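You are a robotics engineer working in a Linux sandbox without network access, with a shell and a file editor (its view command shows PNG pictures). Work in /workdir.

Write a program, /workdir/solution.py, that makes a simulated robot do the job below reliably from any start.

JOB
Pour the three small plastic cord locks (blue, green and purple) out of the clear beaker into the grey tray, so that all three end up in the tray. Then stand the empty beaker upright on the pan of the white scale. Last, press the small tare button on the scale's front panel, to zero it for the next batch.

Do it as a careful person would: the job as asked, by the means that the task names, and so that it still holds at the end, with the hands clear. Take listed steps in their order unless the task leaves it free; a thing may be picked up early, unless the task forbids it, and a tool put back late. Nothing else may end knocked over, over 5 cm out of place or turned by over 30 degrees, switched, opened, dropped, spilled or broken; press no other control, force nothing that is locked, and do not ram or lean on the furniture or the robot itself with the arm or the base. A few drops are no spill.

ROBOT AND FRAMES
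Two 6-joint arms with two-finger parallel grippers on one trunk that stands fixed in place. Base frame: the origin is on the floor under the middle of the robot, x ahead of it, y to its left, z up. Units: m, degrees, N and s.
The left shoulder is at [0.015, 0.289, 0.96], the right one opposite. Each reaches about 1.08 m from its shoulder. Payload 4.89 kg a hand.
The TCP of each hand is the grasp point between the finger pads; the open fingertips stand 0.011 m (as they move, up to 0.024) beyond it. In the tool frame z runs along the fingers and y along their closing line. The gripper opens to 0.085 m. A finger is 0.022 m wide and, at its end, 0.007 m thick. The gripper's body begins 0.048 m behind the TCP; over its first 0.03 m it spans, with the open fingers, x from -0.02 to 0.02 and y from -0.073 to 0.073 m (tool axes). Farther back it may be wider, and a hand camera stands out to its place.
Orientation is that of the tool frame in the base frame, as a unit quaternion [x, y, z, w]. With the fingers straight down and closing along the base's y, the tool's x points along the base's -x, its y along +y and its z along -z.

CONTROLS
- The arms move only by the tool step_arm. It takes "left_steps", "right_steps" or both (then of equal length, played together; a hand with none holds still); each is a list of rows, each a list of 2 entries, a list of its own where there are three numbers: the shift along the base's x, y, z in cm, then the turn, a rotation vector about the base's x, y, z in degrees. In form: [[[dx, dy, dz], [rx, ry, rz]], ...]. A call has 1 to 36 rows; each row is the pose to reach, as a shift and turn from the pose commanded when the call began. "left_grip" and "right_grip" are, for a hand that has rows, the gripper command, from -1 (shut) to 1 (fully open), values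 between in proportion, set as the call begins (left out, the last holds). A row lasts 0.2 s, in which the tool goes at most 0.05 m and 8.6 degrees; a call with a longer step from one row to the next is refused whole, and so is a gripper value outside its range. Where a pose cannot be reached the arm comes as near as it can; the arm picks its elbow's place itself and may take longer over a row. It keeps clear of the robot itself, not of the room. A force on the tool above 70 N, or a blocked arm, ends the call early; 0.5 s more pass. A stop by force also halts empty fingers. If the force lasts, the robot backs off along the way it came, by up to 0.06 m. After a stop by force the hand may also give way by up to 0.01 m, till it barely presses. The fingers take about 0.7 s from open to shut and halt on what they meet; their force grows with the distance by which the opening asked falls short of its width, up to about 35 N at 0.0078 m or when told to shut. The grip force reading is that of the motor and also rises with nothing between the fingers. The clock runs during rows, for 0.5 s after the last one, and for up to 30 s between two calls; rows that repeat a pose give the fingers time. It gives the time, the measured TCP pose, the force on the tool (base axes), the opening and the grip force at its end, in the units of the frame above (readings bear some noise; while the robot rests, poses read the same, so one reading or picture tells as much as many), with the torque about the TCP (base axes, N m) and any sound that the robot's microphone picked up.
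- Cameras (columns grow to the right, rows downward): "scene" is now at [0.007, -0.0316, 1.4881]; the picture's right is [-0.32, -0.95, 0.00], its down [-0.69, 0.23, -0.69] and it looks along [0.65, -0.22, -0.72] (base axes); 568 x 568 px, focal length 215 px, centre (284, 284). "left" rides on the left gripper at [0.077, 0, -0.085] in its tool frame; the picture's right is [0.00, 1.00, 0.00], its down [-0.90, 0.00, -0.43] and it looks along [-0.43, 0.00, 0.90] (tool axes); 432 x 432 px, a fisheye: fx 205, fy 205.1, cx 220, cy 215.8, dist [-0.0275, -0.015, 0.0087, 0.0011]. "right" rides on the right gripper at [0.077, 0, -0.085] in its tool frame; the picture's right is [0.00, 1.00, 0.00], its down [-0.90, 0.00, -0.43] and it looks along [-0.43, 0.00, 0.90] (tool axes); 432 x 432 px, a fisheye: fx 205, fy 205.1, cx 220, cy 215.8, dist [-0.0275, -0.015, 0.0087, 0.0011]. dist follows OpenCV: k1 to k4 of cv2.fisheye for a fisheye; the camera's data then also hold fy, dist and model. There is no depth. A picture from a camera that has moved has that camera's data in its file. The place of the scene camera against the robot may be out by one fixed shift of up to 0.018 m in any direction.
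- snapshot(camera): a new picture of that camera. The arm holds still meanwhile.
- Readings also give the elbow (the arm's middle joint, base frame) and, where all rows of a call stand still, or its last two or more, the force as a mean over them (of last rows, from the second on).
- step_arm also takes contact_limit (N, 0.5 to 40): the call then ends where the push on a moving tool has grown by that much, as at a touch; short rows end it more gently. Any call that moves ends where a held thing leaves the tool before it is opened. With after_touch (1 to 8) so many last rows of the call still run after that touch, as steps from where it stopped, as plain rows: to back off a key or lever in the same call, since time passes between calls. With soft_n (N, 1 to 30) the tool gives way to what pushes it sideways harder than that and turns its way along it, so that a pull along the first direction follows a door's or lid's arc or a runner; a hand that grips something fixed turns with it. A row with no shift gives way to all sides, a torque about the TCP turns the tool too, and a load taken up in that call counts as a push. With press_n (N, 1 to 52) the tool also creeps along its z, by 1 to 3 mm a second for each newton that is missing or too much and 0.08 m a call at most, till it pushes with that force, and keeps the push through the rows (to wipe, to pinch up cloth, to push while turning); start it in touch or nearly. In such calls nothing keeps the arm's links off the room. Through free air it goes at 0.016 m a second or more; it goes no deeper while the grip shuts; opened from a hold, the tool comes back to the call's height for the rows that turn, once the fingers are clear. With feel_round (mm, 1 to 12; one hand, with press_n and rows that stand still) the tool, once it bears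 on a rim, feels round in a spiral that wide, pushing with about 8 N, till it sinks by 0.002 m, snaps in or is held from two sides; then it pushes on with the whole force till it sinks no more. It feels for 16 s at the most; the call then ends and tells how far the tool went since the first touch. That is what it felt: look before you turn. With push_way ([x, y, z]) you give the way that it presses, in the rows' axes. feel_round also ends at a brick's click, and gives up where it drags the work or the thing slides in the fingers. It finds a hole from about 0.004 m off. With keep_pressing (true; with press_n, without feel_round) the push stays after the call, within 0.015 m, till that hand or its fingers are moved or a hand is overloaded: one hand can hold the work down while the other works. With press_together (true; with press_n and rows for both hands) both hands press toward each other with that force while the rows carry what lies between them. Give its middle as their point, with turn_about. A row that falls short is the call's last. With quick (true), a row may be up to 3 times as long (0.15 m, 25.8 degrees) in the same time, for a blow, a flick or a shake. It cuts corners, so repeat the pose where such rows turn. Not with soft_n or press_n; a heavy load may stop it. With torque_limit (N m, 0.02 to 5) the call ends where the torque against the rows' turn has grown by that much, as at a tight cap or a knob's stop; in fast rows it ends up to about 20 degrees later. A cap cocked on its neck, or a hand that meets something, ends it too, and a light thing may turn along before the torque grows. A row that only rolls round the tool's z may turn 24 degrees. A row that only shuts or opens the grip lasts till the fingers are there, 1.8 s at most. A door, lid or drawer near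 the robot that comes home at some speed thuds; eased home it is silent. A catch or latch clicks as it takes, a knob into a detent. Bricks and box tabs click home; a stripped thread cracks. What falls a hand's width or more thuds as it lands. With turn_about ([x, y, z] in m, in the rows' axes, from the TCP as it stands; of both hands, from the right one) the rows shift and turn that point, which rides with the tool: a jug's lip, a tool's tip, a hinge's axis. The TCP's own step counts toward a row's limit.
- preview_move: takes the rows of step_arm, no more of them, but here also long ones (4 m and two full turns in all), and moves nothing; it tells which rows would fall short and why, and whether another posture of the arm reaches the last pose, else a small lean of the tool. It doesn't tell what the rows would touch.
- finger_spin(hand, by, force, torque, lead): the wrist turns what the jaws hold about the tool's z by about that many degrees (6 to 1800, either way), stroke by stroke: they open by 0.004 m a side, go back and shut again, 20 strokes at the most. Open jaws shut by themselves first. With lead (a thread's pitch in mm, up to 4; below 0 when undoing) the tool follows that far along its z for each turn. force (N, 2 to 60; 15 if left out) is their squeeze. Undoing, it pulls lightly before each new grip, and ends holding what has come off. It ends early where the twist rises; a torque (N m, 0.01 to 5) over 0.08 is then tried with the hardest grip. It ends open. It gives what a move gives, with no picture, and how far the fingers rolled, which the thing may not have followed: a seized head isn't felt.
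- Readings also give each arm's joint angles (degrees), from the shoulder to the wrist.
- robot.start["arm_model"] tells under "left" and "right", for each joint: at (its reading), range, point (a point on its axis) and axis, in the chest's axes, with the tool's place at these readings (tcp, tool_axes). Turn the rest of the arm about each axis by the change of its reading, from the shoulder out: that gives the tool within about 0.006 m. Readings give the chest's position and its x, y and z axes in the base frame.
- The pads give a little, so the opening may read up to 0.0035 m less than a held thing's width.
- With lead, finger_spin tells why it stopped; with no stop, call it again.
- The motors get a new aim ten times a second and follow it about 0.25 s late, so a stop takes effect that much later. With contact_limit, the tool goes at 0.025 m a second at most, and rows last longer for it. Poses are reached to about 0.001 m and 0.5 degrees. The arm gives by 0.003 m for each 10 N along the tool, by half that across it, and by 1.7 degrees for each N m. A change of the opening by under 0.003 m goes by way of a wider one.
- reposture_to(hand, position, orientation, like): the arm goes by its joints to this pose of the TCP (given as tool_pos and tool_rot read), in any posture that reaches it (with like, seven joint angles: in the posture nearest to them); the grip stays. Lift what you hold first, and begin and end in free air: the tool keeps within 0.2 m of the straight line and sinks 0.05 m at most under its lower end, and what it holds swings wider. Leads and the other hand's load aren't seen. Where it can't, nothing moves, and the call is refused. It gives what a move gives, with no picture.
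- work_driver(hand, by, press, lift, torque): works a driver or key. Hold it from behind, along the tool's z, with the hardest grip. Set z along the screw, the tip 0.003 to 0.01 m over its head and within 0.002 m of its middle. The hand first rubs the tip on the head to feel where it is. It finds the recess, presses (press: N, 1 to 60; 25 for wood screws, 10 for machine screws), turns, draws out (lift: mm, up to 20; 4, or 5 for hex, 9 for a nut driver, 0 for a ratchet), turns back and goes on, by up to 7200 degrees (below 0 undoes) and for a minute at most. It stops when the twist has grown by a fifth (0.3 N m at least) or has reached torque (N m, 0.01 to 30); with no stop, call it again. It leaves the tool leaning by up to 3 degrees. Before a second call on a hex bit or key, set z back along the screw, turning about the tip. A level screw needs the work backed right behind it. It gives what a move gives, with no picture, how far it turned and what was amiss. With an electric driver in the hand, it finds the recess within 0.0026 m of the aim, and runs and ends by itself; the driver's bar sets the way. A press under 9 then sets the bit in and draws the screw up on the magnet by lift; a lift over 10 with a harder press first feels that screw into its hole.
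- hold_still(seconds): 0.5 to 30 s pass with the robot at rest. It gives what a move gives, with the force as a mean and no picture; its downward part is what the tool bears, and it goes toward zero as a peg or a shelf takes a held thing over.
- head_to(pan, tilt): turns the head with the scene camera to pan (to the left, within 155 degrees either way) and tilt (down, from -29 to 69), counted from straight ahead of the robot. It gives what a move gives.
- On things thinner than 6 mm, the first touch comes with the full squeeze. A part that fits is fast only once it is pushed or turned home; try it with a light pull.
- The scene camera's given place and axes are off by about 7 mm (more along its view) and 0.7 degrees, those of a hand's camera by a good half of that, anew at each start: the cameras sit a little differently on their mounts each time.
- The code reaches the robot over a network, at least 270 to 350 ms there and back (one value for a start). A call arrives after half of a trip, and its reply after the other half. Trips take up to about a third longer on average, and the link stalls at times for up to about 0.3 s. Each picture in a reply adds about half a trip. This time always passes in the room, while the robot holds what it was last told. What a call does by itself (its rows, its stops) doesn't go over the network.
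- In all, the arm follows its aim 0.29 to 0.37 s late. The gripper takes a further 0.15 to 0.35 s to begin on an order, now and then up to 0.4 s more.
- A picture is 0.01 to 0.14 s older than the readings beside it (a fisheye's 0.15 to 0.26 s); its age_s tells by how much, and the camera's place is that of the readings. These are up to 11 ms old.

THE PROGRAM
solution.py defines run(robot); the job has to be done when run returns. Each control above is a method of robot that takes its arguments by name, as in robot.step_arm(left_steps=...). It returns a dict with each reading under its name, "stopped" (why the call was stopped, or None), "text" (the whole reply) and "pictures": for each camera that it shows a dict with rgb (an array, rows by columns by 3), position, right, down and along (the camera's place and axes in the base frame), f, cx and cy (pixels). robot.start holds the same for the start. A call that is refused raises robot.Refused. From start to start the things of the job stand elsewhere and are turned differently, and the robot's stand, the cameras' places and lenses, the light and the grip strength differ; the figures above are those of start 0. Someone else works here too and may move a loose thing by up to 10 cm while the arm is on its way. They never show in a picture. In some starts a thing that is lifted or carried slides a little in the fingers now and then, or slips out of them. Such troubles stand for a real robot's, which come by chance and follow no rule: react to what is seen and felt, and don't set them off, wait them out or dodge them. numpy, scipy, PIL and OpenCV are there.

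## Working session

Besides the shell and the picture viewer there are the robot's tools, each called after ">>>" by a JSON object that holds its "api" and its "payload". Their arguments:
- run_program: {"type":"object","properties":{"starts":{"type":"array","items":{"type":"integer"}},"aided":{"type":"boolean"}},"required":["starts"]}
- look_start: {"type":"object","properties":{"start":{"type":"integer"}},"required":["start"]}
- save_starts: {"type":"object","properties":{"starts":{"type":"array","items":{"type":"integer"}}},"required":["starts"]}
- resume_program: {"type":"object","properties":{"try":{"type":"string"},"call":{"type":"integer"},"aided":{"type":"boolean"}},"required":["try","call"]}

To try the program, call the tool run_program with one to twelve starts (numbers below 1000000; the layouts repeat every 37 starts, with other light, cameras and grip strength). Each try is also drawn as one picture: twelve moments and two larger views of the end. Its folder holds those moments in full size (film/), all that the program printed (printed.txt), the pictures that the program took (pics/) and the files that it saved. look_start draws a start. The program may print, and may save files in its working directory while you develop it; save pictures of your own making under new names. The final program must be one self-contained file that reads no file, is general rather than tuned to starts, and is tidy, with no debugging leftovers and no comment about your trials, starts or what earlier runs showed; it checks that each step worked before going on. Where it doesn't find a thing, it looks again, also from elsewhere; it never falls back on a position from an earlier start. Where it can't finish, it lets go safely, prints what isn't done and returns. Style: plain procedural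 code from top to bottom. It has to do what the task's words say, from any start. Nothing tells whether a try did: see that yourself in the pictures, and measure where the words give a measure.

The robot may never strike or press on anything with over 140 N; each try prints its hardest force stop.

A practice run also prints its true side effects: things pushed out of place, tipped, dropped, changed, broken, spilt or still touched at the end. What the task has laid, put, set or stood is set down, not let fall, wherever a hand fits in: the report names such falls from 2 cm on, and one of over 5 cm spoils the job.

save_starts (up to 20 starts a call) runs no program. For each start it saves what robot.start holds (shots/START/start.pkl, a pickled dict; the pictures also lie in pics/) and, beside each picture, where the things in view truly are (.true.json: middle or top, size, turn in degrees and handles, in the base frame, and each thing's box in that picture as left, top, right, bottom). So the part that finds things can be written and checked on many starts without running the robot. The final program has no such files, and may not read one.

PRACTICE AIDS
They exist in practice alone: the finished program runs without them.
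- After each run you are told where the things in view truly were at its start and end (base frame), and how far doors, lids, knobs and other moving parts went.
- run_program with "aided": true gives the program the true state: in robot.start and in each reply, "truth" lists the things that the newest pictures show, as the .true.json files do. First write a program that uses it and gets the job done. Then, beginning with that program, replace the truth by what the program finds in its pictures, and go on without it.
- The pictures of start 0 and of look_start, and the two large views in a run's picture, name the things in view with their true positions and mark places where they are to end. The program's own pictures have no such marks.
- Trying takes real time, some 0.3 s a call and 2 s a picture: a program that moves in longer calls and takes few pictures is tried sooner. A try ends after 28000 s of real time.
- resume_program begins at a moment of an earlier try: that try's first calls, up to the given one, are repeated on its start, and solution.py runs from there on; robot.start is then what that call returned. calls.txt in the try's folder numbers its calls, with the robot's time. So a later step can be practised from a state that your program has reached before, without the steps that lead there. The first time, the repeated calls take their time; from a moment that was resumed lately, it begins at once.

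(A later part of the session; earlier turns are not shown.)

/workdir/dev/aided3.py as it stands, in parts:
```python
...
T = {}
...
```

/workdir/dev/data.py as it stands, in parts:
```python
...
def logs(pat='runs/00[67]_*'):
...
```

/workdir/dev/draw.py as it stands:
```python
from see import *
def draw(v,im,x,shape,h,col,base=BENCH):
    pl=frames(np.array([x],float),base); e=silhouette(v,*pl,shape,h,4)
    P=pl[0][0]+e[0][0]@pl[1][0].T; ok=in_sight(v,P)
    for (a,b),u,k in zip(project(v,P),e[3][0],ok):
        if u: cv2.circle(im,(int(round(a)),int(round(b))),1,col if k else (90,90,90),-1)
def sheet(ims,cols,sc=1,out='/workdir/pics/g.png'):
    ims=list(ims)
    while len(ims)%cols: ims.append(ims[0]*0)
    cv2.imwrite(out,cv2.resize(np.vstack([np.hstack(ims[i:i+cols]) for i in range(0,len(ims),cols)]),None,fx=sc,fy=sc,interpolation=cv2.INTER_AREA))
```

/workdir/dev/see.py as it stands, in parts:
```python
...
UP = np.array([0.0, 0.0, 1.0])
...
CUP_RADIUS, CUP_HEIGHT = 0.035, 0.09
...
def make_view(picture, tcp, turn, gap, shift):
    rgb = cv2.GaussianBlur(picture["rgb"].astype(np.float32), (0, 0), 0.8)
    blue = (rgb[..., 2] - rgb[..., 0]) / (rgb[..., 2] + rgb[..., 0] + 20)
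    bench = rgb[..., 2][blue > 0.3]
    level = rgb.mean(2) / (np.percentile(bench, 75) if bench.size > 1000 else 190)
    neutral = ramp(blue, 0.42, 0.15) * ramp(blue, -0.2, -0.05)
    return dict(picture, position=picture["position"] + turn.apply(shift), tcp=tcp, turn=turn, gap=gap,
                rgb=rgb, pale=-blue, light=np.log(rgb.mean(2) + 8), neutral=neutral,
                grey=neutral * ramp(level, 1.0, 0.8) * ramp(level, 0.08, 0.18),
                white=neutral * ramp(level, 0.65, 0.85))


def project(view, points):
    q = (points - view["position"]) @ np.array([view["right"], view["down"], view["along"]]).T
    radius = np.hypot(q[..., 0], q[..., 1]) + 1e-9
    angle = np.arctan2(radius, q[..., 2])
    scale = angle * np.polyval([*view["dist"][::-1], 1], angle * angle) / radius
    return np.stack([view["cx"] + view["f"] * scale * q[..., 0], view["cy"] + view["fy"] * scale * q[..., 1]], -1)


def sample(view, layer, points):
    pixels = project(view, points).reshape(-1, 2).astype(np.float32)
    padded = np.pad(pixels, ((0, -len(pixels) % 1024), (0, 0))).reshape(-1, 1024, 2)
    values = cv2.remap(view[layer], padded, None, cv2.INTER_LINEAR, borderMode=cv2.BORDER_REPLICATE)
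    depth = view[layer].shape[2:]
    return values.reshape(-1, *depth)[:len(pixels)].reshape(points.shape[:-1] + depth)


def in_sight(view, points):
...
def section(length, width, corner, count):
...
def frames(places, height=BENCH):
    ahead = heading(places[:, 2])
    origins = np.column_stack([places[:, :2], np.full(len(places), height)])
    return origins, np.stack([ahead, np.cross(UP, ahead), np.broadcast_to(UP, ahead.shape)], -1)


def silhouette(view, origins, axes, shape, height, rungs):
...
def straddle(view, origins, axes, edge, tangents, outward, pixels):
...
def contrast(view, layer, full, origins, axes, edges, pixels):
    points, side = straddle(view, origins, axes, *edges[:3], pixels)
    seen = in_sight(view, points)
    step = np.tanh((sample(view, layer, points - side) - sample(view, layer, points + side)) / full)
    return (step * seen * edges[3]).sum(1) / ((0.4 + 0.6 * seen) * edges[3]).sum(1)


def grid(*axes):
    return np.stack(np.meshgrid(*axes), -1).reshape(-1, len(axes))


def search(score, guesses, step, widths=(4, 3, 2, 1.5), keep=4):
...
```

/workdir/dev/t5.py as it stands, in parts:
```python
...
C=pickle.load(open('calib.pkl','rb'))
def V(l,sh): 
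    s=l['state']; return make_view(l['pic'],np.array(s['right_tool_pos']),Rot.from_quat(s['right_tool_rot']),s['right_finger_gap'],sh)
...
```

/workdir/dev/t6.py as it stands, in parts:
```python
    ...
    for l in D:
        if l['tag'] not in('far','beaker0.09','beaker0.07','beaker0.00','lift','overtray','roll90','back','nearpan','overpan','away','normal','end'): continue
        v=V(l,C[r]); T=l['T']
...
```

View /workdir/pics/g.png

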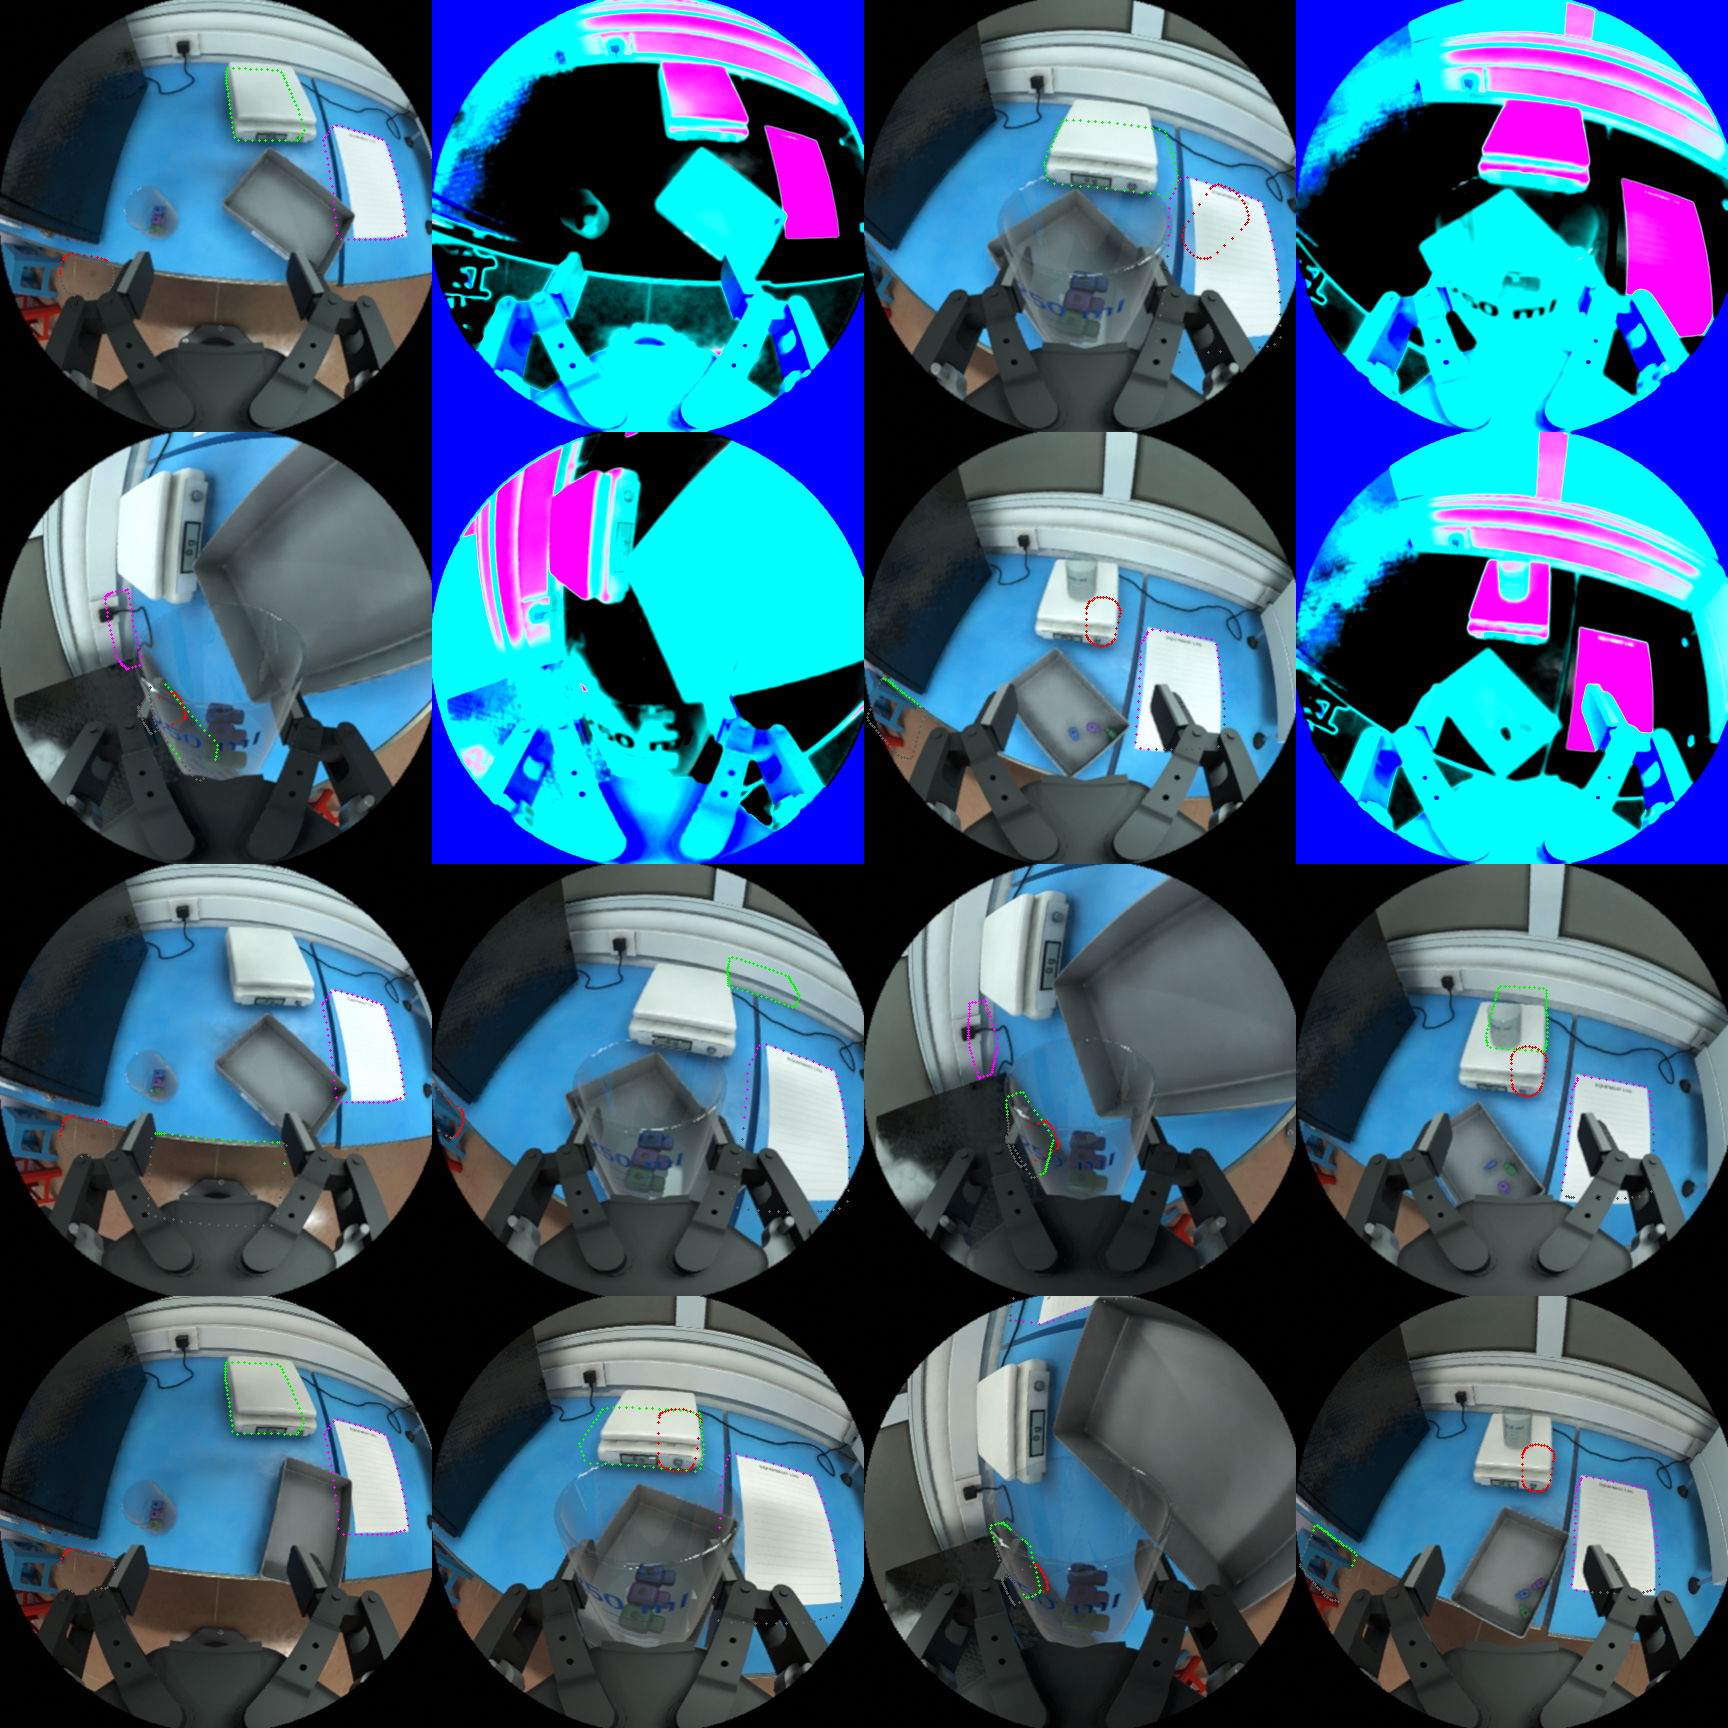

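```bash
cd /workdir/dev && cat > t8.py <<'E'
from t5 import *
for j,tags in enumerate([('far','beaker0.09','beaker0.07','off'),('held','lift','overpan','down')]):
  A=[];B=[];K=[]
  for r in list(C)[1::2]:
    for l in logs('runs/'+r):
        if l['tag'] not in tags or l['T']['beaker']['tilt']>1: continue
        v=V(l,C[r]); c=np.array(l['T']['beaker']['centre'])
        pl=frames(np.array([[c[0],c[1],0]]),c[2]-0.045); e=silhouette(v,*pl,section(0.07,0.07,0.035,64),0.09,16)
        P,S=straddle(v,*pl,*e[:3],4); ok=in_sight(v,P)&e[3]
        bb=np.percentile(v['rgb'][...,2][v['pale']<-0.3],75)
        A.append(sample(v,'rgb',P-S)[ok]/bb);B.append(sample(v,'rgb',P+S)[ok]/bb);K.append(np.nonzero(ok[0])[0])
  A=np.vstack(A);B=np.vstack(B);K=np.concatenate(K)
  bl=(B[:,2]-B[:,0])/(B[:,2]+B[:,0]+.1); L=B.mean(1)
  for nm,m in(('flank',K>=128),('rim',(K<128)&(K>=64)),('foot',K<64)):
    for cl,mm in(('bench',(bl>.35)&(L>.4)),('darkblue',(bl>.2)&(L<.4)),('black',(bl<.2)&(L<.25)),('grey',(bl<.2)&(L>.25)&(L<.6)),('light',(bl<.2)&(L>.6)&(L<.85)),('white',(bl<.2)&(L>.85))):
        k=m&mm
        if k.sum()>10: print(tags[0],nm,cl,k.sum(),np.round(np.median(B[k],0),2),np.round(np.median(A[k]-B[k],0),3),np.round(np.subtract(*np.percentile(A[k]-B[k],[75,25],axis=0)),3))
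E
python t8.py
```

```text
far flank bench 754 [0.28 0.69 0.97] [ 0.13  -0.117 -0.256] [0.084 0.114 0.126]
far flank grey 13 [0.47 0.56 0.6 ] [-0.022 -0.038 -0.039] [0.041 0.053 0.053]
far flank light 24 [0.67 0.75 0.79] [-0.191 -0.189 -0.189] [0.059 0.073 0.067]
far flank white 218 [0.95 1.05 1.03] [-0.364 -0.353 -0.337] [0.069 0.061 0.058]
far rim bench 837 [0.26 0.68 0.97] [ 0.029 -0.076 -0.135] [0.079 0.057 0.062]
far rim darkblue 58 [0.11 0.33 0.47] [0.181 0.194 0.228] [0.075 0.052 0.074]
far rim white 281 [0.84 0.93 0.95] [-0.138 -0.108 -0.104] [0.049 0.065 0.065]
far foot bench 623 [0.27 0.67 0.93] [ 0.099 -0.148 -0.282] [0.087 0.12  0.137]
far foot white 222 [0.91 1.   0.99] [-0.251 -0.24  -0.232] [0.068 0.074 0.069]
held flank bench 144 [0.27 0.69 1.  ] [ 0.171 -0.048 -0.152] [0.185 0.102 0.127]
held flank darkblue 106 [0.07 0.18 0.25] [0.376 0.345 0.33 ] [0.131 0.19  0.182]
held flank black 85 [0.18 0.22 0.23] [0.301 0.324 0.355] [0.109 0.106 0.093]
held flank grey 113 [0.38 0.44 0.44] [0.125 0.141 0.189] [0.236 0.256 0.259]
held flank light 61 [0.63 0.72 0.7 ] [-0.097 -0.114 -0.089] [0.061 0.069 0.071]
held flank white 46 [0.96 1.06 1.05] [-0.246 -0.255 -0.232] [0.051 0.051 0.053]
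held rim bench 400 [0.32 0.74 1.05] [ 0.012 -0.046 -0.065] [0.071 0.078 0.097]
held rim darkblue 248 [0.06 0.2  0.3 ] [0.152 0.128 0.124] [0.079 0.126 0.183]
held rim grey 52 [0.44 0.55 0.6 ] [-0.003  0.013  0.045] [0.223 0.168 0.16 ]
held rim light 137 [0.67 0.76 0.79] [-0.057 -0.041  0.008] [0.323 0.253 0.214]
held rim white 294 [0.87 0.97 0.99] [-0.109 -0.089 -0.085] [0.052 0.052 0.059]
```

```bash
cd /workdir/dev && python - <<'E'
s=open('see.py').read()
s=s.replace('''    level = rgb.mean(2) / (np.percentile(bench, 75) if bench.size > 1000 else 190)
''','''    rgb = rgb / (np.percentile(bench, 75) if bench.size > 1000 else 190)
    level = rgb.mean(2)
''').replace("light=np.log(rgb.mean(2) + 8), neutral=neutral,","light=np.log(level + 0.04), neutral=neutral,\n                glass=-np.log(np.linalg.norm(rgb - np.float32([0.45, 0.53, 0.57]), axis=2) + 0.1),")
s+='''

def held_frames(view, grips):
    """grips: slide along the beaker's axis, offset across it, lean (degrees) of the axis from the tool's x toward its z"""
    lean = np.radians(grips[:, 2])
    axis = np.stack([np.cos(lean), 0 * lean, np.sin(lean)], -1)
    side = np.broadcast_to([0, -1.0, 0], axis.shape)
    ahead = np.cross(side, axis)
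    feet = grips[:, 1:2] * ahead - grips[:, :1] * axis
    turn = view["turn"].as_matrix()
    return view["tcp"] + feet @ turn.T, turn @ np.stack([ahead, side, axis], -1)


HELD_SHAPE = section(0.07, 0.07, 0.035, 48)
def held_score(view, grips, pixels, near=0.5, full=0.25):
    place = held_frames(view, grips)
    e = silhouette(view, *place, HELD_SHAPE, CUP_HEIGHT, 10)
    a = contrast(view, "glass", full, *place, e, pixels)
    n = len(HELD_SHAPE[0])
    b = contrast(view, "glass", full, *place, (e[0][:, n:2*n], e[1][n:2*n], UP+0*e[2][:, n:2*n], ~e[3][:, n:2*n]), pixels)
    return a + near * b
'''
open('see.py','w').write(s)
E
cat > t9.py <<'E'
from t5 import *
from draw import *
from collections import defaultdict
R=defaultdict(list); ims=[]
near=float(sys.argv[1]); full=float(sys.argv[2])
G=grid(np.arange(0.03,0.095,0.003),np.arange(-0.012,0.0121,0.004),np.arange(-52,29,4))
for r in C:
    for l in logs('runs/'+r):
        if l['tag'] not in('held','lift','overtray','roll90','steep','back','nearpan','overpan','down'): continue
        v=V(l,C[r]); T=l['T']['beaker']; c=np.array(T['centre'])
        s,x=search(lambda X,px:held_score(v,X,px,near,full),G,[0.002,0.002,2],(4,3,2.5,2),3)
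        o,A=held_frames(v,x[None]); ce=o[0]+A[0][:,2]*0.045
        e=v['turn'].inv().apply(ce-c)*1e3; tilt=np.degrees(np.arccos(A[0][2,2]))
        R[l['tag']].append([s,e[0],e[2],tilt-T['tilt']])
        if abs(tilt-T['tilt'])>7 or np.linalg.norm(e)>7: 
            if len(sys.argv)>3: print(r,l['tag'],round(s,2),np.round(x,3),np.round(e,1),round(tilt),T['tilt'])
            im=np.ascontiguousarray(l['pic']['rgb'][...,::-1]); ee=silhouette(v,o,A,HELD_SHAPE,0.09,8); P=o[0]+ee[0][0]@A[0].T
            for (a,b) in project(v,P[48:]): cv2.circle(im,(int(round(a)),int(round(b))),1,(0,0,255),-1)
            ims.append(im[120:390,80:360])
for k in R:
    a=np.array(R[k]); print(k.ljust(9),'score %.2f..%.2f'%(a[:,0].min(),a[:,0].max()),'med',np.round(np.median(a[:,1:],0),1),'sd',np.round(a[:,1:].std(0),1),'max',np.round(np.abs(a[:,1:]).max(0),1))
print(len(ims))
if ims: sheet(ims[:24],6)
E
time python t9.py 0.5 0.25 v; python t9.py 0 0.25
```

```text
006_start0 held nan [ 3.0e-02 -1.2e-02 -5.2e+01] [ -3.6   0.2 -18.6] 40 0
006_start0 lift nan [ 3.0e-02 -1.2e-02 -5.2e+01] [ -3.9   0.2 -18.8] 40 0
006_start0 overtray nan [ 3.0e-02 -1.2e-02 -5.2e+01] [ -4.3  -0.2 -18.9] 22 18
006_start0 roll90 nan [ 3.0e-02 -1.2e-02 -5.2e+01] [ -3.8   0.2 -18.8] 60 82
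006_start0 steep nan [ 3.0e-02 -1.2e-02 -5.2e+01] [ -3.7   0.3 -19. ] 99 137
006_start0 back nan [ 3.0e-02 -1.2e-02 -5.2e+01] [ -3.2  -0.2 -18.8] 12 27
006_start0 nearpan nan [ 3.0e-02 -1.2e-02 -5.2e+01] [ -2.8  -0.3 -19.1] 40 1
006_start0 overpan nan [ 3.0e-02 -1.2e-02 -5.2e+01] [ -3.3  -0.1 -18.6] 40 1
006_start0 down nan [ 3.0e-02 -1.2e-02 -5.2e+01] [ -2.9  -0.3 -18.7] 40 1
006_start1 held nan [ 3.0e-02 -1.2e-02 -5.2e+01] [ -3.6   0.5 -17.1] 40 0
006_start1 lift nan [ 3.0e-02 -1.2e-02 -5.2e+01] [ -3.5   0.1 -17.3] 40 0
006_start1 overtray nan [ 3.0e-02 -1.2e-02 -5.2e+01] [ -3.5  -0.4 -16.8] 22 18
006_start1 roll90 nan [ 3.0e-02 -1.2e-02 -5.2e+01] [ -3.9  -0.4 -17.3] 59 82
006_start1 steep nan [ 3.0e-02 -1.2e-02 -5.2e+01] [ -3.9  -0.3 -17. ] 99 138
006_start1 back nan [ 3.0e-02 -1.2e-02 -5.2e+01] [ -2.9   0.2 -17.6] 12 27
006_start1 nearpan nan [ 3.0e-02 -1.2e-02 -5.2e+01] [ -2.9  -0.1 -17.7] 40 1
006_start1 overpan nan [ 3.0e-02 -1.2e-02 -5.2e+01] [ -3.2   0.3 -17.5] 40 2
006_start1 down nan [ 3.0e-02 -1.2e-02 -5.2e+01] [ -3.2   0.3 -17.2] 40 1
006_start14 held nan [ 3.0e-02 -1.2e-02 -5.2e+01] [ -3.5  -0.6 -20.4] 40 0
006_start14 lift nan [ 3.0e-02 -1.2e-02 -5.2e+01] [ -3.4  -0.4 -19.5] 40 0
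006_start14 overtray nan [ 3.0e-02 -1.2e-02 -5.2e+01] [ -3.5  -0.2 -20. ] 22 18
006_start14 roll90 nan [ 3.0e-02 -1.2e-02 -5.2e+01] [ -3.5  -0.7 -19.8] 59 82
006_start14 steep nan [ 3.0e-02 -1.2e-02 -5.2e+01] [ -3.1   0.6 -20.4] 99 137
006_start14 back nan [ 3.0e-02 -1.2e-02 -5.2e+01] [ -4.1   0.4 -20. ] 12 28
006_start14 nearpan nan [ 3.0e-02 -1.2e-02 -5.2e+01] [ -3.4  -0.2 -20.2] 40 0
006_start14 overpan nan [ 3.0e-02 -1.2e-02 -5.2e+01] [ -3.8  -0.2 -20.7] 40 1
006_start14 down nan [ 3.0e-02 -1.2e-02 -5.2e+01] [ -3.5   0.3 -20.7] 40 0
006_start23 held nan [ 3.0e-02 -1.2e-02 -5.2e+01] [ -3.3  -0.1 -21.8] 40 0
006_start23 lift nan [ 3.0e-02 -1.2e-02 -5.2e+01] [ -3.8  -0.7 -22.2] 40 0
006_start23 overtray nan [ 3.0e-02 -1.2e-02 -5.2e+01] [ -3.3  -0.4 -22.2] 22 18
006_start23 roll90 nan [ 3.0e-02 -1.2e-02 -5.2e+01] [ -2.7  -0.1 -22.1] 59 82
006_start23 steep nan [ 3.0e-02 -1.2e-02 -5.2e+01] [ -2.8  -0.4 -22. ] 99 137
006_start23 back nan [ 3.0e-02 -1.2e-02 -5.2e+01] [ -3.9  -0.8 -21.6] 12 28
006_start23 nearpan nan [ 3.0e-02 -1.2e-02 -5.2e+01] [ -3.6  -0.4 -22.1] 40 0
006_start23 overpan nan [ 3.0e-02 -1.2e-02 -5.2e+01] [ -2.9  -0.  -21.9] 40 0
006_start23 down nan [ 3.0e-02 -1.2e-02 -5.2e+01] [ -3.1  -0.3 -22.6] 40 0
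006_start3 held nan [ 3.0e-02 -1.2e-02 -5.2e+01] [ -1.5  -0.3 -18.4] 40 0
006_start3 lift nan [ 3.0e-02 -1.2e-02 -5.2e+01] [ 39.4   1.  -28.9] 40 1
006_start3 overtray nan [ 3.0e-02 -1.2e-02 -5.2e+01] [ 43.8   0.3 -28.6] 22 15
006_start3 roll90 nan [ 3.0e-02 -1.2e-02 -5.2e+01] [ 43.4  -0.4 -33.7] 59 75
006_start3 steep nan [ 3.0e-02 -1.2e-02 -5.2e+01] [ 43.8  -0.2 -33.8] 99 127
006_start3 back nan [ 3.0e-02 -1.2e-02 -5.2e+01] [ 43.9  -0.6 -32.8] 12 17
006_start3 nearpan nan [ 3.0e-02 -1.2e-02 -5.2e+01] [ 43.7  -0.6 -34. ] 40 11
006_start3 overpan nan [ 3.0e-02 -1.2e-02 -5.2e+01] [ 44.1  -0.1 -33.3] 40 11
006_start3 down nan [ 3.0e-02 -1.2e-02 -5.2e+01] [ 43.5   0.3 -33.4] 40 11
006_start6 held nan [ 3.0e-02 -1.2e-02 -5.2e+01] [ -2.9  -0.4 -18.2] 40 0
006_start6 lift nan [ 3.0e-02 -1.2e-02 -5.2e+01] [ -3.2  -0.3 -18.5] 40 0
006_start6 overtray nan [ 3.0e-02 -1.2e-02 -5.2e+01] [ -3.3  -0.3 -19.2] 22 18
006_start6 roll90 nan [ 3.0e-02 -1.2e-02 -5.2e+01] [ -3.    0.5 -18.6] 60 82
006_start6 steep nan [ 3.0e-02 -1.2e-02 -5.2e+01] [ -3.1  -0.  -18. ] 99 137
006_start6 back nan [ 3.0e-02 -1.2e-02 -5.2e+01] [ -2.7   0.1 -18.3] 12 28
006_start6 nearpan nan [ 3.0e-02 -1.2e-02 -5.2e+01] [ -2.6  -0.3 -19. ] 40 0
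006_start6 overpan nan [ 3.0e-02 -1.2e-02 -5.2e+01] [ -2.5  -0.  -18.5] 40 0
006_start6 down nan [ 3.0e-02 -1.2e-02 -5.2e+01] [ -2.9   0.1 -18.3] 40 0
007_start10 held nan [ 3.0e-02 -1.2e-02 -5.2e+01] [ -2.9  -0.4 -21.1] 40 0
007_start10 lift nan [ 3.0e-02 -1.2e-02 -5.2e+01] [ -3.2  -0.4 -20.5] 40 0
007_start10 overtray nan [ 3.0e-02 -1.2e-02 -5.2e+01] [ -2.8   0.5 -21.5] 22 18
007_start10 roll90 nan [ 3.0e-02 -1.2e-02 -5.2e+01] [ -2.5  -0.2 -20.6] 60 82
007_start10 steep nan [ 3.0e-02 -1.2e-02 -5.2e+01] [ -2.3  -0.3 -19.9] 99 137
007_start10 back nan [ 3.0e-02 -1.2e-02 -5.2e+01] [ -2.7  -0.3 -20.9] 12 28
007_start10 nearpan nan [ 3.0e-02 -1.2e-02 -5.2e+01] [ -2.4   0.5 -20. ] 40 0
007_start10 overpan nan [ 3.0e-02 -1.2e-02 -5.2e+01] [ -2.8   0.  -20.5] 40 0
007_start10 down nan [ 3.0e-02 -1.2e-02 -5.2e+01] [ -2.6   0.3 -20.9] 40 0
007_start11 held nan [ 3.0e-02 -1.2e-02 -5.2e+01] [ -2.   -0.2 -20. ] 40 0
007_start11 lift nan [ 3.0e-02 -1.2e-02 -5.2e+01] [ -2.4   0.2 -19.8] 40 0
007_start11 overtray nan [ 3.0e-02 -1.2e-02 -5.2e+01] [ -1.6  -0.2 -20.3] 22 19
007_start11 roll90 nan [ 3.0e-02 -1.2e-02 -5.2e+01] [ -2.1  -0.1 -20.3] 60 82
007_start11 steep nan [ 3.0e-02 -1.2e-02 -5.2e+01] [ -2.6  -0.1 -19.8] 99 137
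007_start11 back nan [ 3.0e-02 -1.2e-02 -5.2e+01] [ -1.8  -0.  -19.8] 12 28
007_start11 nearpan nan [ 3.0e-02 -1.2e-02 -5.2e+01] [ -1.5  -0.  -19.8] 40 0
007_start11 overpan nan [ 3.0e-02 -1.2e-02 -5.2e+01] [ -1.7  -0.5 -19.6] 40 0
007_start11 down nan [ 3.0e-02 -1.2e-02 -5.2e+01] [ -1.7  -0.5 -19.9] 40 1
007_start12 held nan [ 3.0e-02 -1.2e-02 -5.2e+01] [ -3.2  -0.3 -20.1] 40 0
007_start12 lift nan [ 3.0e-02 -1.2e-02 -5.2e+01] [ 14.2  -0.2 -23.1] 40 0
007_start12 held nan [ 3.0e-02 -1.2e-02 -5.2e+01] [ -3.5  -0.2 -18.3] 40 0
007_start12 lift nan [ 3.0e-02 -1.2e-02 -5.2e+01] [ -3.4   0.2 -19. ] 40 0
007_start12 overtray nan [ 3.0e-02 -1.2e-02 -5.2e+01] [ -0.5  -0.  -16.7] 22 16
007_start12 roll90 nan [ 3.0e-02 -1.2e-02 -5.2e+01] [ -0.3   0.7 -16.6] 60 81
007_start12 steep nan [ 3.0e-02 -1.2e-02 -5.2e+01] [ -0.6  -0.3 -16.8] 99 135
007_start12 back nan [ 3.0e-02 -1.2e-02 -5.2e+01] [ -0.4   0.4 -17. ] 12 26
007_start12 nearpan nan [ 3.0e-02 -1.2e-02 -5.2e+01] [  2.5   0.2 -14.2] 40 4
007_start12 overpan nan [ 3.0e-02 -1.2e-02 -5.2e+01] [  2.1  -0.3 -13.5] 40 5
007_start12 down nan [ 3.0e-02 -1.2e-02 -5.2e+01] [  2.7  -0.3 -13.4] 40 4
007_start13 held nan [ 3.0e-02 -1.2e-02 -5.2e+01] [ -0.9   0.2 -20.3] 40 0
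007_start13 lift nan [ 3.0e-02 -1.2e-02 -5.2e+01] [ -0.9  -0.1 -19.8] 40 0
007_start13 overtray nan [ 3.0e-02 -1.2e-02 -5.2e+01] [ -0.7  -0.2 -19.7] 22 18
007_start13 roll90 nan [ 3.0e-02 -1.2e-02 -5.2e+01] [  2.6  -0.1 -19.5] 60 80
007_start13 steep nan [ 3.0e-02 -1.2e-02 -5.2e+01] [  2.8  -0.5 -18.8] 99 130
007_start13 back nan [ 3.0e-02 -1.2e-02 -5.2e+01] [  7.   -0.1 -19.1] 12 16
007_start13 nearpan nan [ 3.0e-02 -1.2e-02 -5.2e+01] [ 10.3   0.6 -17. ] 40 10
007_start13 overpan nan [ 3.0e-02 -1.2e-02 -5.2e+01] [ 10.4  -0.4 -17.7] 40 10
007_start13 down nan [ 3.0e-02 -1.2e-02 -5.2e+01] [ 10.4  -0.4 -17. ] 40 10
007_start15 held nan [ 3.0e-02 -1.2e-02 -5.2e+01] [ -1.8   0.  -20.7] 40 0
007_start15 lift nan [ 3.0e-02 -1.2e-02 -5.2e+01] [ -1.8   0.4 -20.8] 40 0
007_start15 overtray nan [ 3.0e-02 -1.2e-02 -5.2e+01] [ -0.2   0.2 -20.3] 22 17
007_start15 roll90 nan [ 3.0e-02 -1.2e-02 -5.2e+01] [  0.2  -0.2 -19.4] 59 81
007_start15 steep nan [ 3.0e-02 -1.2e-02 -5.2e+01] [ -0.6   0.4 -20.1] 99 137
007_start15 back nan [ 3.0e-02 -1.2e-02 -5.2e+01] [ -0.3  -0.6 -19.7] 12 27
007_start15 nearpan nan [ 3.0e-02 -1.2e-02 -5.2e+01] [  4.8   0.5 -17.7] 40 4
007_start15 overpan nan [ 3.0e-02 -1.2e-02 -5.2e+01] [ 10.6  -0.1 -15.9] 40 7
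007_start15 down nan [ 3.0e-02 -1.2e-02 -5.2e+01] [ 10.8  -0.3 -15.8] 40 7
007_start2 held nan [ 3.0e-02 -1.2e-02 -5.2e+01] [ -2.9   0.5 -17.5] 40 0
007_start2 lift nan [ 3.0e-02 -1.2e-02 -5.2e+01] [ -3.    0.1 -17.8] 40 0
007_start2 overtray nan [ 3.0e-02 -1.2e-02 -5.2e+01] [ -3.3   0.  -17.6] 22 18
007_start2 roll90 nan [ 3.0e-02 -1.2e-02 -5.2e+01] [ -3.4  -0.5 -18.3] 60 82
007_start2 steep nan [ 3.0e-02 -1.2e-02 -5.2e+01] [ -3.   -0.1 -18.6] 98 137
007_start2 back nan [ 3.0e-02 -1.2e-02 -5.2e+01] [ -2.4   0.2 -17.9] 12 28
007_start2 nearpan nan [ 3.0e-02 -1.2e-02 -5.2e+01] [ -2.9   0.1 -17.8] 40 0
007_start2 overpan nan [ 3.0e-02 -1.2e-02 -5.2e+01] [ -2.9  -0.4 -17.8] 40 1
007_start2 down nan [ 3.0e-02 -1.2e-02 -5.2e+01] [ -3.    0.  -18.2] 40 0
007_start4 held nan [ 3.0e-02 -1.2e-02 -5.2e+01] [ -2.6   0.1 -19.2] 40 0
007_start4 lift nan [ 3.0e-02 -1.2e-02 -5.2e+01] [ -2.8  -0.5 -18.7] 40 0
007_start4 overtray nan [ 3.0e-02 -1.2e-02 -5.2e+01] [ -2.8  -0.3 -18.1] 22 17
007_start4 roll90 nan [ 3.0e-02 -1.2e-02 -5.2e+01] [ -2.2   0.3 -18.2] 59 82
007_start4 steep nan [ 3.0e-02 -1.2e-02 -5.2e+01] [ -2.6   0.1 -18.4] 99 137
007_start4 back nan [ 3.0e-02 -1.2e-02 -5.2e+01] [ -2.8  -0.5 -19.3] 12 28
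007_start4 nearpan nan [ 3.0e-02 -1.2e-02 -5.2e+01] [ -2.   -0.2 -18.8] 40 0
007_start4 overpan nan [ 3.0e-02 -1.2e-02 -5.2e+01] [ -2.6  -0.1 -17.8] 40 0
007_start4 down nan [ 3.0e-02 -1.2e-02 -5.2e+01] [ -1.9  -0.3 -17.9] 40 0
007_start5 held nan [ 3.0e-02 -1.2e-02 -5.2e+01] [ -4.8  -0.1 -17.5] 40 0
007_start5 lift nan [ 3.0e-02 -1.2e-02 -5.2e+01] [ -4.8   0.1 -18. ] 40 0
007_start5 overtray nan [ 3.0e-02 -1.2e-02 -5.2e+01] [ -4.1  -0.1 -18.1] 22 18
007_start5 roll90 nan [ 3.0e-02 -1.2e-02 -5.2e+01] [ -4.3   0.1 -18.5] 59 82
007_start5 steep nan [ 3.0e-02 -1.2e-02 -5.2e+01] [ -4.7  -0.5 -18. ] 99 137
007_start5 back nan [ 3.0e-02 -1.2e-02 -5.2e+01] [ -5.1   0.1 -18. ] 12 28
007_start5 nearpan nan [ 3.0e-02 -1.2e-02 -5.2e+01] [ -5.    0.2 -18. ] 40 0
007_start5 overpan nan [ 3.0e-02 -1.2e-02 -5.2e+01] [ -4.6  -0.3 -17.5] 40 0
007_start5 down nan [ 3.0e-02 -1.2e-02 -5.2e+01] [ -4.6  -0.2 -17.6] 40 0
007_start7 held nan [ 3.0e-02 -1.2e-02 -5.2e+01] [ -3.8  -0.6 -18.1] 40 0
007_start7 lift nan [ 3.0e-02 -1.2e-02 -5.2e+01] [ -3.8  -0.4 -17.8] 40 0
007_start7 overtray nan [ 3.0e-02 -1.2e-02 -5.2e+01] [ -3.6   0.3 -17.4] 22 18
007_start7 roll90 nan [ 3.0e-02 -1.2e-02 -5.2e+01] [ -3.9  -0.1 -18.1] 59 82
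007_start7 steep nan [ 3.0e-02 -1.2e-02 -5.2e+01] [ -3.7  -0.2 -17.9] 99 138
007_start7 back nan [ 3.0e-02 -1.2e-02 -5.2e+01] [ -4.   -0.2 -18.1] 12 28
007_start7 nearpan nan [ 3.0e-02 -1.2e-02 -5.2e+01] [ -3.6  -0.3 -18.6] 40 1
007_start7 overpan nan [ 3.0e-02 -1.2e-02 -5.2e+01] [ -3.3   0.2 -17.7] 40 0
007_start7 down nan [ 3.0e-02 -1.2e-02 -5.2e+01] [ -3.4  -0.  -17.9] 40 0
007_start8 held nan [ 3.0e-02 -1.2e-02 -5.2e+01] [ -1.8   0.  -20.1] 40 0
007_start8 lift nan [ 3.0e-02 -1.2e-02 -5.2e+01] [ -2.4   0.4 -20.1] 40 0
007_start8 overtray nan [ 3.0e-02 -1.2e-02 -5.2e+01] [ -1.4  -0.5 -19.5] 22 18
007_start8 roll90 nan [ 3.0e-02 -1.2e-02 -5.2e+01] [  1.9  -0.5 -18.8] 60 79
007_start8 steep nan [ 3.0e-02 -1.2e-02 -5.2e+01] [  2.5   0.7 -18.8] 99 132
007_start8 back nan [ 3.0e-02 -1.2e-02 -5.2e+01] [  2.7  -0.4 -18.9] 12 23
007_start8 nearpan nan [ 3.0e-02 -1.2e-02 -5.2e+01] [  2.2   0.5 -18.8] 40 6
007_start8 overpan nan [ 3.0e-02 -1.2e-02 -5.2e+01] [  1.5  -0.  -19.3] 40 6
007_start8 down nan [ 3.0e-02 -1.2e-02 -5.2e+01] [  2.2   0.4 -19.1] 40 5
007_start9 held nan [ 3.0e-02 -1.2e-02 -5.2e+01] [ -3.7  -0.3 -17.4] 40 0
007_start9 lift nan [ 3.0e-02 -1.2e-02 -5.2e+01] [ -3.5   0.1 -18. ] 40 0
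007_start9 overtray nan [ 3.0e-02 -1.2e-02 -5.2e+01] [ -3.7   0.1 -17.7] 22 18
007_start9 roll90 nan [ 3.0e-02 -1.2e-02 -5.2e+01] [ -3.9  -0.9 -17.4] 60 82
007_start9 steep nan [ 3.0e-02 -1.2e-02 -5.2e+01] [ -3.8  -0.1 -17.6] 99 137
007_start9 back nan [ 3.0e-02 -1.2e-02 -5.2e+01] [ -3.5  -0.7 -18.1] 12 28
007_start9 nearpan nan [ 3.0e-02 -1.2e-02 -5.2e+01] [ -3.4  -0.4 -17.9] 40 0
007_start9 overpan nan [ 3.0e-02 -1.2e-02 -5.2e+01] [ -3.    0.4 -17.7] 40 0
007_start9 down nan [ 3.0e-02 -1.2e-02 -5.2e+01] [ -3.8  -0.5 -17.7] 40 0
held      score nan..nan med [ -3.  -18.9  40.1] sd [1.  1.4 0.2] max [ 4.8 21.8 40.4]
lift      score nan..nan med [ -3.2 -19.2  40. ] sd [10.3  2.6  0.3] max [39.4 28.9 40.4]
overtray  score nan..nan med [ -3.3 -19.2   4.1] sd [11.   2.7  1. ] max [43.8 28.6  7.4]
roll90    score nan..nan med [ -2.7 -18.8 -22.4] sd [10.9  3.7  1.8] max [43.4 33.7 22.7]
steep     score nan..nan med [ -2.8 -18.8 -38.3] sd [11.   3.7  3.1] max [43.8 33.8 39.1]
back      score nan..nan med [ -2.7 -18.9 -15.8] sd [11.1  3.5  3.6] max [43.9 32.8 16.4]
nearpan   score nan..nan med [ -2.6 -18.8  39.7] sd [11.2  4.   3.4] max [43.7 34.  40.2]
overpan   score nan..nan med [ -2.8 -17.8  39.4] sd [11.5  4.   3.6] max [44.1 33.3 40.2]
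down      score nan..nan med [ -2.9 -18.2  39.7] sd [11.3  4.1  3.6] max [43.5 33.4 40.2]
155
held      score nan..nan med [ -3.  -18.9  40.1] sd [1.  1.4 0.2] max [ 4.8 21.8 40.4]
lift      score nan..nan med [ -3.2 -19.2  40. ] sd [10.3  2.6  0.3] max [39.4 28.9 40.4]
overtray  score nan..nan med [ -3.3 -19.2   4.1] sd [11.   2.7  1. ] max [43.8 28.6  7.4]
roll90    score nan..nan med [ -2.7 -18.8 -22.4] sd [10.9  3.7  1.8] max [43.4 33.7 22.7]
steep     score nan..nan med [ -2.8 -18.8 -38.3] sd [11.   3.7  3.1] max [43.8 33.8 39.1]
back      score nan..nan med [ -2.7 -18.9 -15.8] sd [11.1  3.5  3.6] max [43.9 32.8 16.4]
nearpan   score nan..nan med [ -2.6 -18.8  39.7] sd [11.2  4.   3.4] max [43.7 34.  40.2]
overpan   score nan..nan med [ -2.8 -17.8  39.4] sd [11.5  4.   3.6] max [44.1 33.3 40.2]
down      score nan..nan med [ -2.9 -18.2  39.7] sd [11.3  4.1  3.6] max [43.5 33.4 40.2]
155/workdir/dev/see.py:113: RuntimeWarning: invalid value encountered in divide
  return (step * seen * edges[3]).sum(1) / ((0.4 + 0.6 * seen) * edges[3]).sum(1)

real	0m28.720s
user	0m26.766s
sys	0m2.132s
/workdir/dev/see.py:113: RuntimeWarning: invalid value encountered in divide
  return (step * seen * edges[3]).sum(1) / ((0.4 + 0.6 * seen) * edges[3]).sum(1)
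```

```bash
cd /workdir/dev && sed -i 's|/ ((0.4 + 0.6 \* seen) \* edges\[3\]).sum(1)|/ np.maximum(((0.4 + 0.6 * seen) * edges[3]).sum(1), 10)|' see.py && (python t9.py 0 0.25 | tail -10; python t9.py 0.5 0.25 | tail -10) 2>&1
```

```text
held      score 0.44..0.68 med [-1.8  2.9  1.5] sd [0.9 1.7 2.6] max [4.1 5.3 8.1]
lift      score 0.41..0.60 med [-1.5  2.3  3.8] sd [5.2 4.1 4.5] max [11.9 16.8 16.7]
overtray  score 0.42..0.68 med [-1.5  3.3 -2.5] sd [10.9  5.  12.1] max [38.2 17.5 44.4]
roll90    score 0.31..0.53 med [-1.   2.9 -2. ] sd [8.9 5.6 4.1] max [19.  23.8 18.3]
steep     score 0.37..0.61 med [-1.8  4.4 -4.7] sd [10.6  5.3  6.3] max [38.  17.9 21.7]
back      score 0.42..0.63 med [-2.9  2.7 -2.6] sd [15.5  6.  16. ] max [39.3 22.  45.1]
nearpan   score 0.43..0.65 med [-2.7  2.   5.3] sd [14.2  6.4 10.8] max [51.2 19.3 35.7]
overpan   score 0.46..0.67 med [-2.9  4.9  7.6] sd [14.9  5.6  7.7] max [33.1 16.  26.3]
down      score 0.43..0.63 med [-2.7  4.5  8.1] sd [8.  7.1 8.4] max [26.  18.5 28.5]
65
held      score 0.52..0.78 med [-1.8  4.2  2.2] sd [6.3 3.3 2.2] max [29.3 15.9  7.1]
lift      score 0.52..0.80 med [-1.   3.9  3.5] sd [6.1 3.6 3.2] max [17.4 12.  10.7]
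overtray  score 0.50..1.09 med [-2.5 -0.1 14.7] sd [17.7  7.5 15.9] max [34.1 27.4 44.4]
roll90    score 0.40..0.74 med [-2.4  3.5  0.5] sd [10.5  8.1  8.5] max [28.2 21.9 26.2]
steep     score 0.46..0.82 med [-2.1 -0.6  9.7] sd [ 9.9  9.4 13. ] max [28.2 19.8 34.6]
back      score 0.52..0.99 med [-8.4  4.4  1.1] sd [13.7  5.9 17.5] max [36.  16.6 44.6]
nearpan   score 0.59..0.84 med [-4.   1.8  7.9] sd [20.  11.1 18.1] max [52.5 23.7 44.1]
overpan   score 0.56..0.89 med [-4.5  5.5 10.3] sd [16.5  8.3 12.9] max [33.7 20.5 38.2]
down      score 0.61..0.89 med [-2.6  6.2  2.3] sd [11.7  9.2 12.1] max [31.5 29.8 35.2]
94
```

View /workdir/pics/g.png

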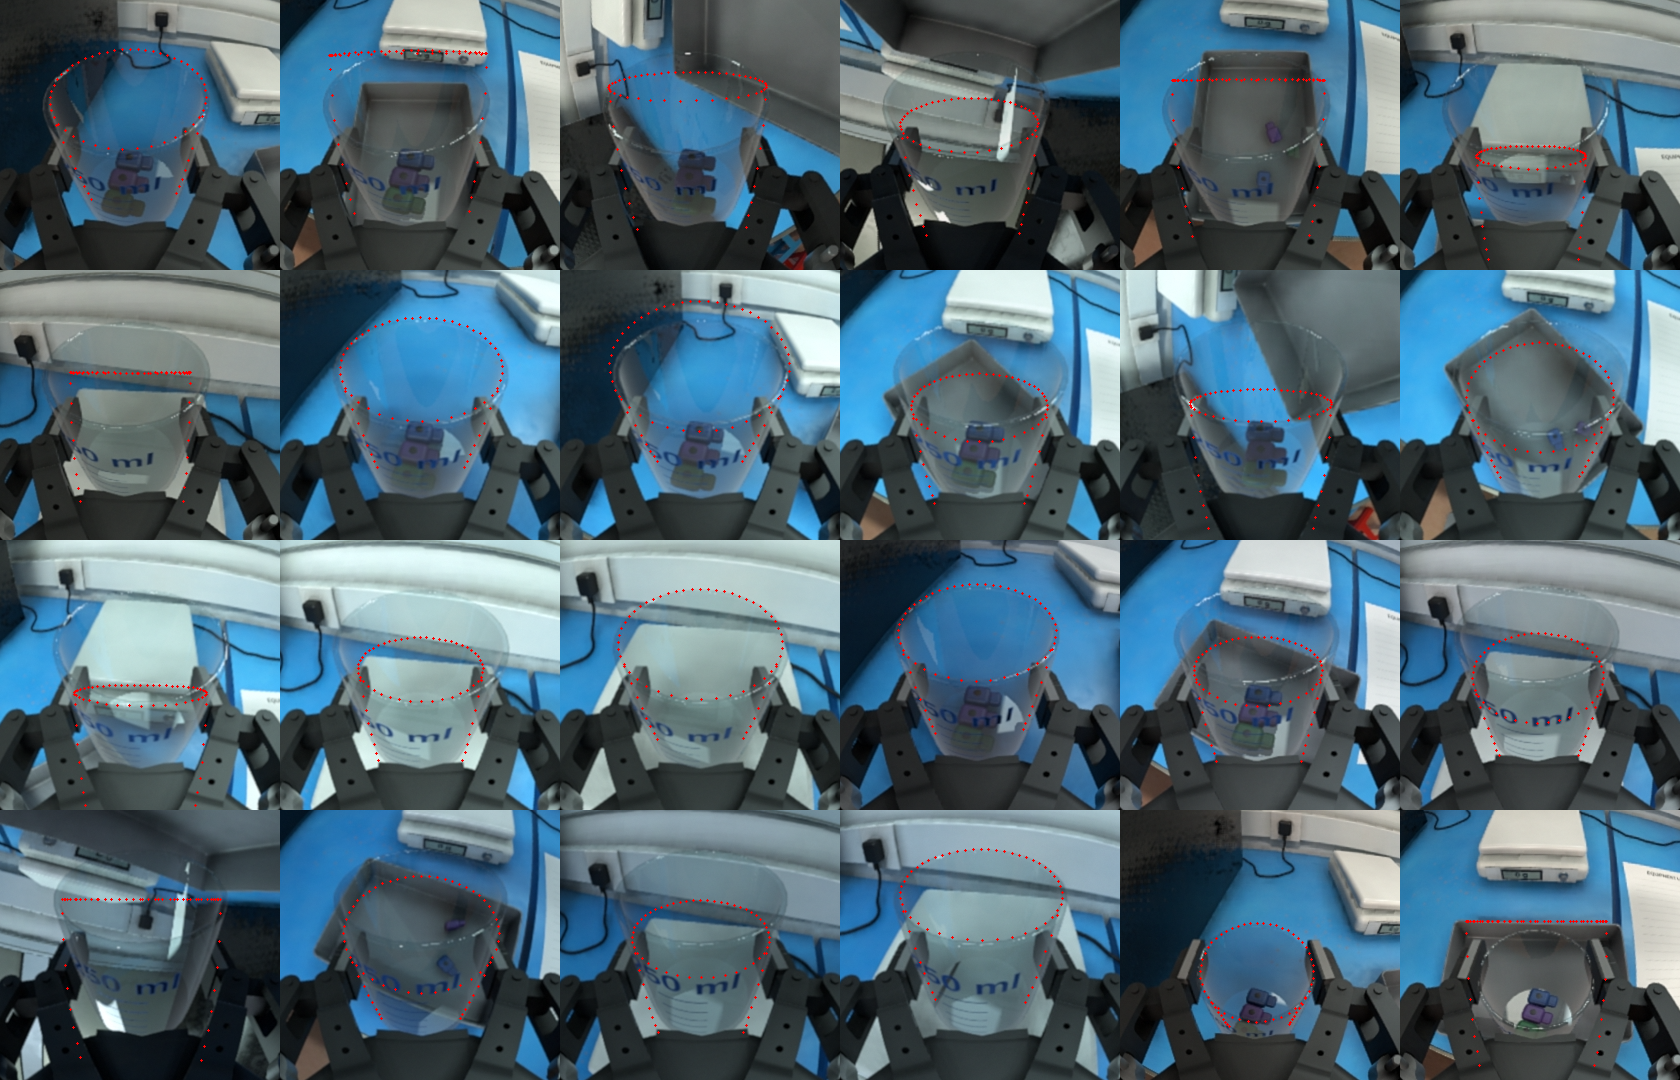

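```bash
cd /workdir/dev && cat > t10.py <<'E'
from t5 import *
from draw import *
def tensor(v,s1=0.0,s2=1.0,eps=0.012):
    f=v['rgb']/np.sqrt(v['rgb'].mean(2,keepdims=True)+0.1)
    gx=cv2.Sobel(f,cv2.CV_32F,1,0)/8; gy=cv2.Sobel(f,cv2.CV_32F,0,1)/8
    J=cv2.GaussianBlur(np.dstack([(gx*gx-gy*gy).sum(2),2*(gx*gy).sum(2),(gx*gx+gy*gy).sum(2)]),(0,0),s2)
    return J[...,:2]/(J[...,2:]+eps**2)
if __name__=='__main__':
  ims=[]
  for r in list(C)[1::6]:
    for l in logs('runs/'+r):
        if l['tag'] not in('held','overtray','nearpan'): continue
        v=V(l,C[r]); t=tensor(v)
        hsv=np.dstack([(np.degrees(np.arctan2(t[...,1],t[...,0]))%360)/2,np.full(t.shape[:2],255),np.hypot(t[...,0],t[...,1])*255]).astype(np.uint8)
        ims+= [l['pic']['rgb'][130:350,110:330,::-1],cv2.cvtColor(hsv,cv2.COLOR_HSV2BGR)[130:350,110:330]]
  sheet([cv2.resize(i,None,fx=1.45,fy=1.45,interpolation=cv2.INTER_CUBIC) for i in ims[:18]],6)
E
python t10.py
```

```text
(no output)
```

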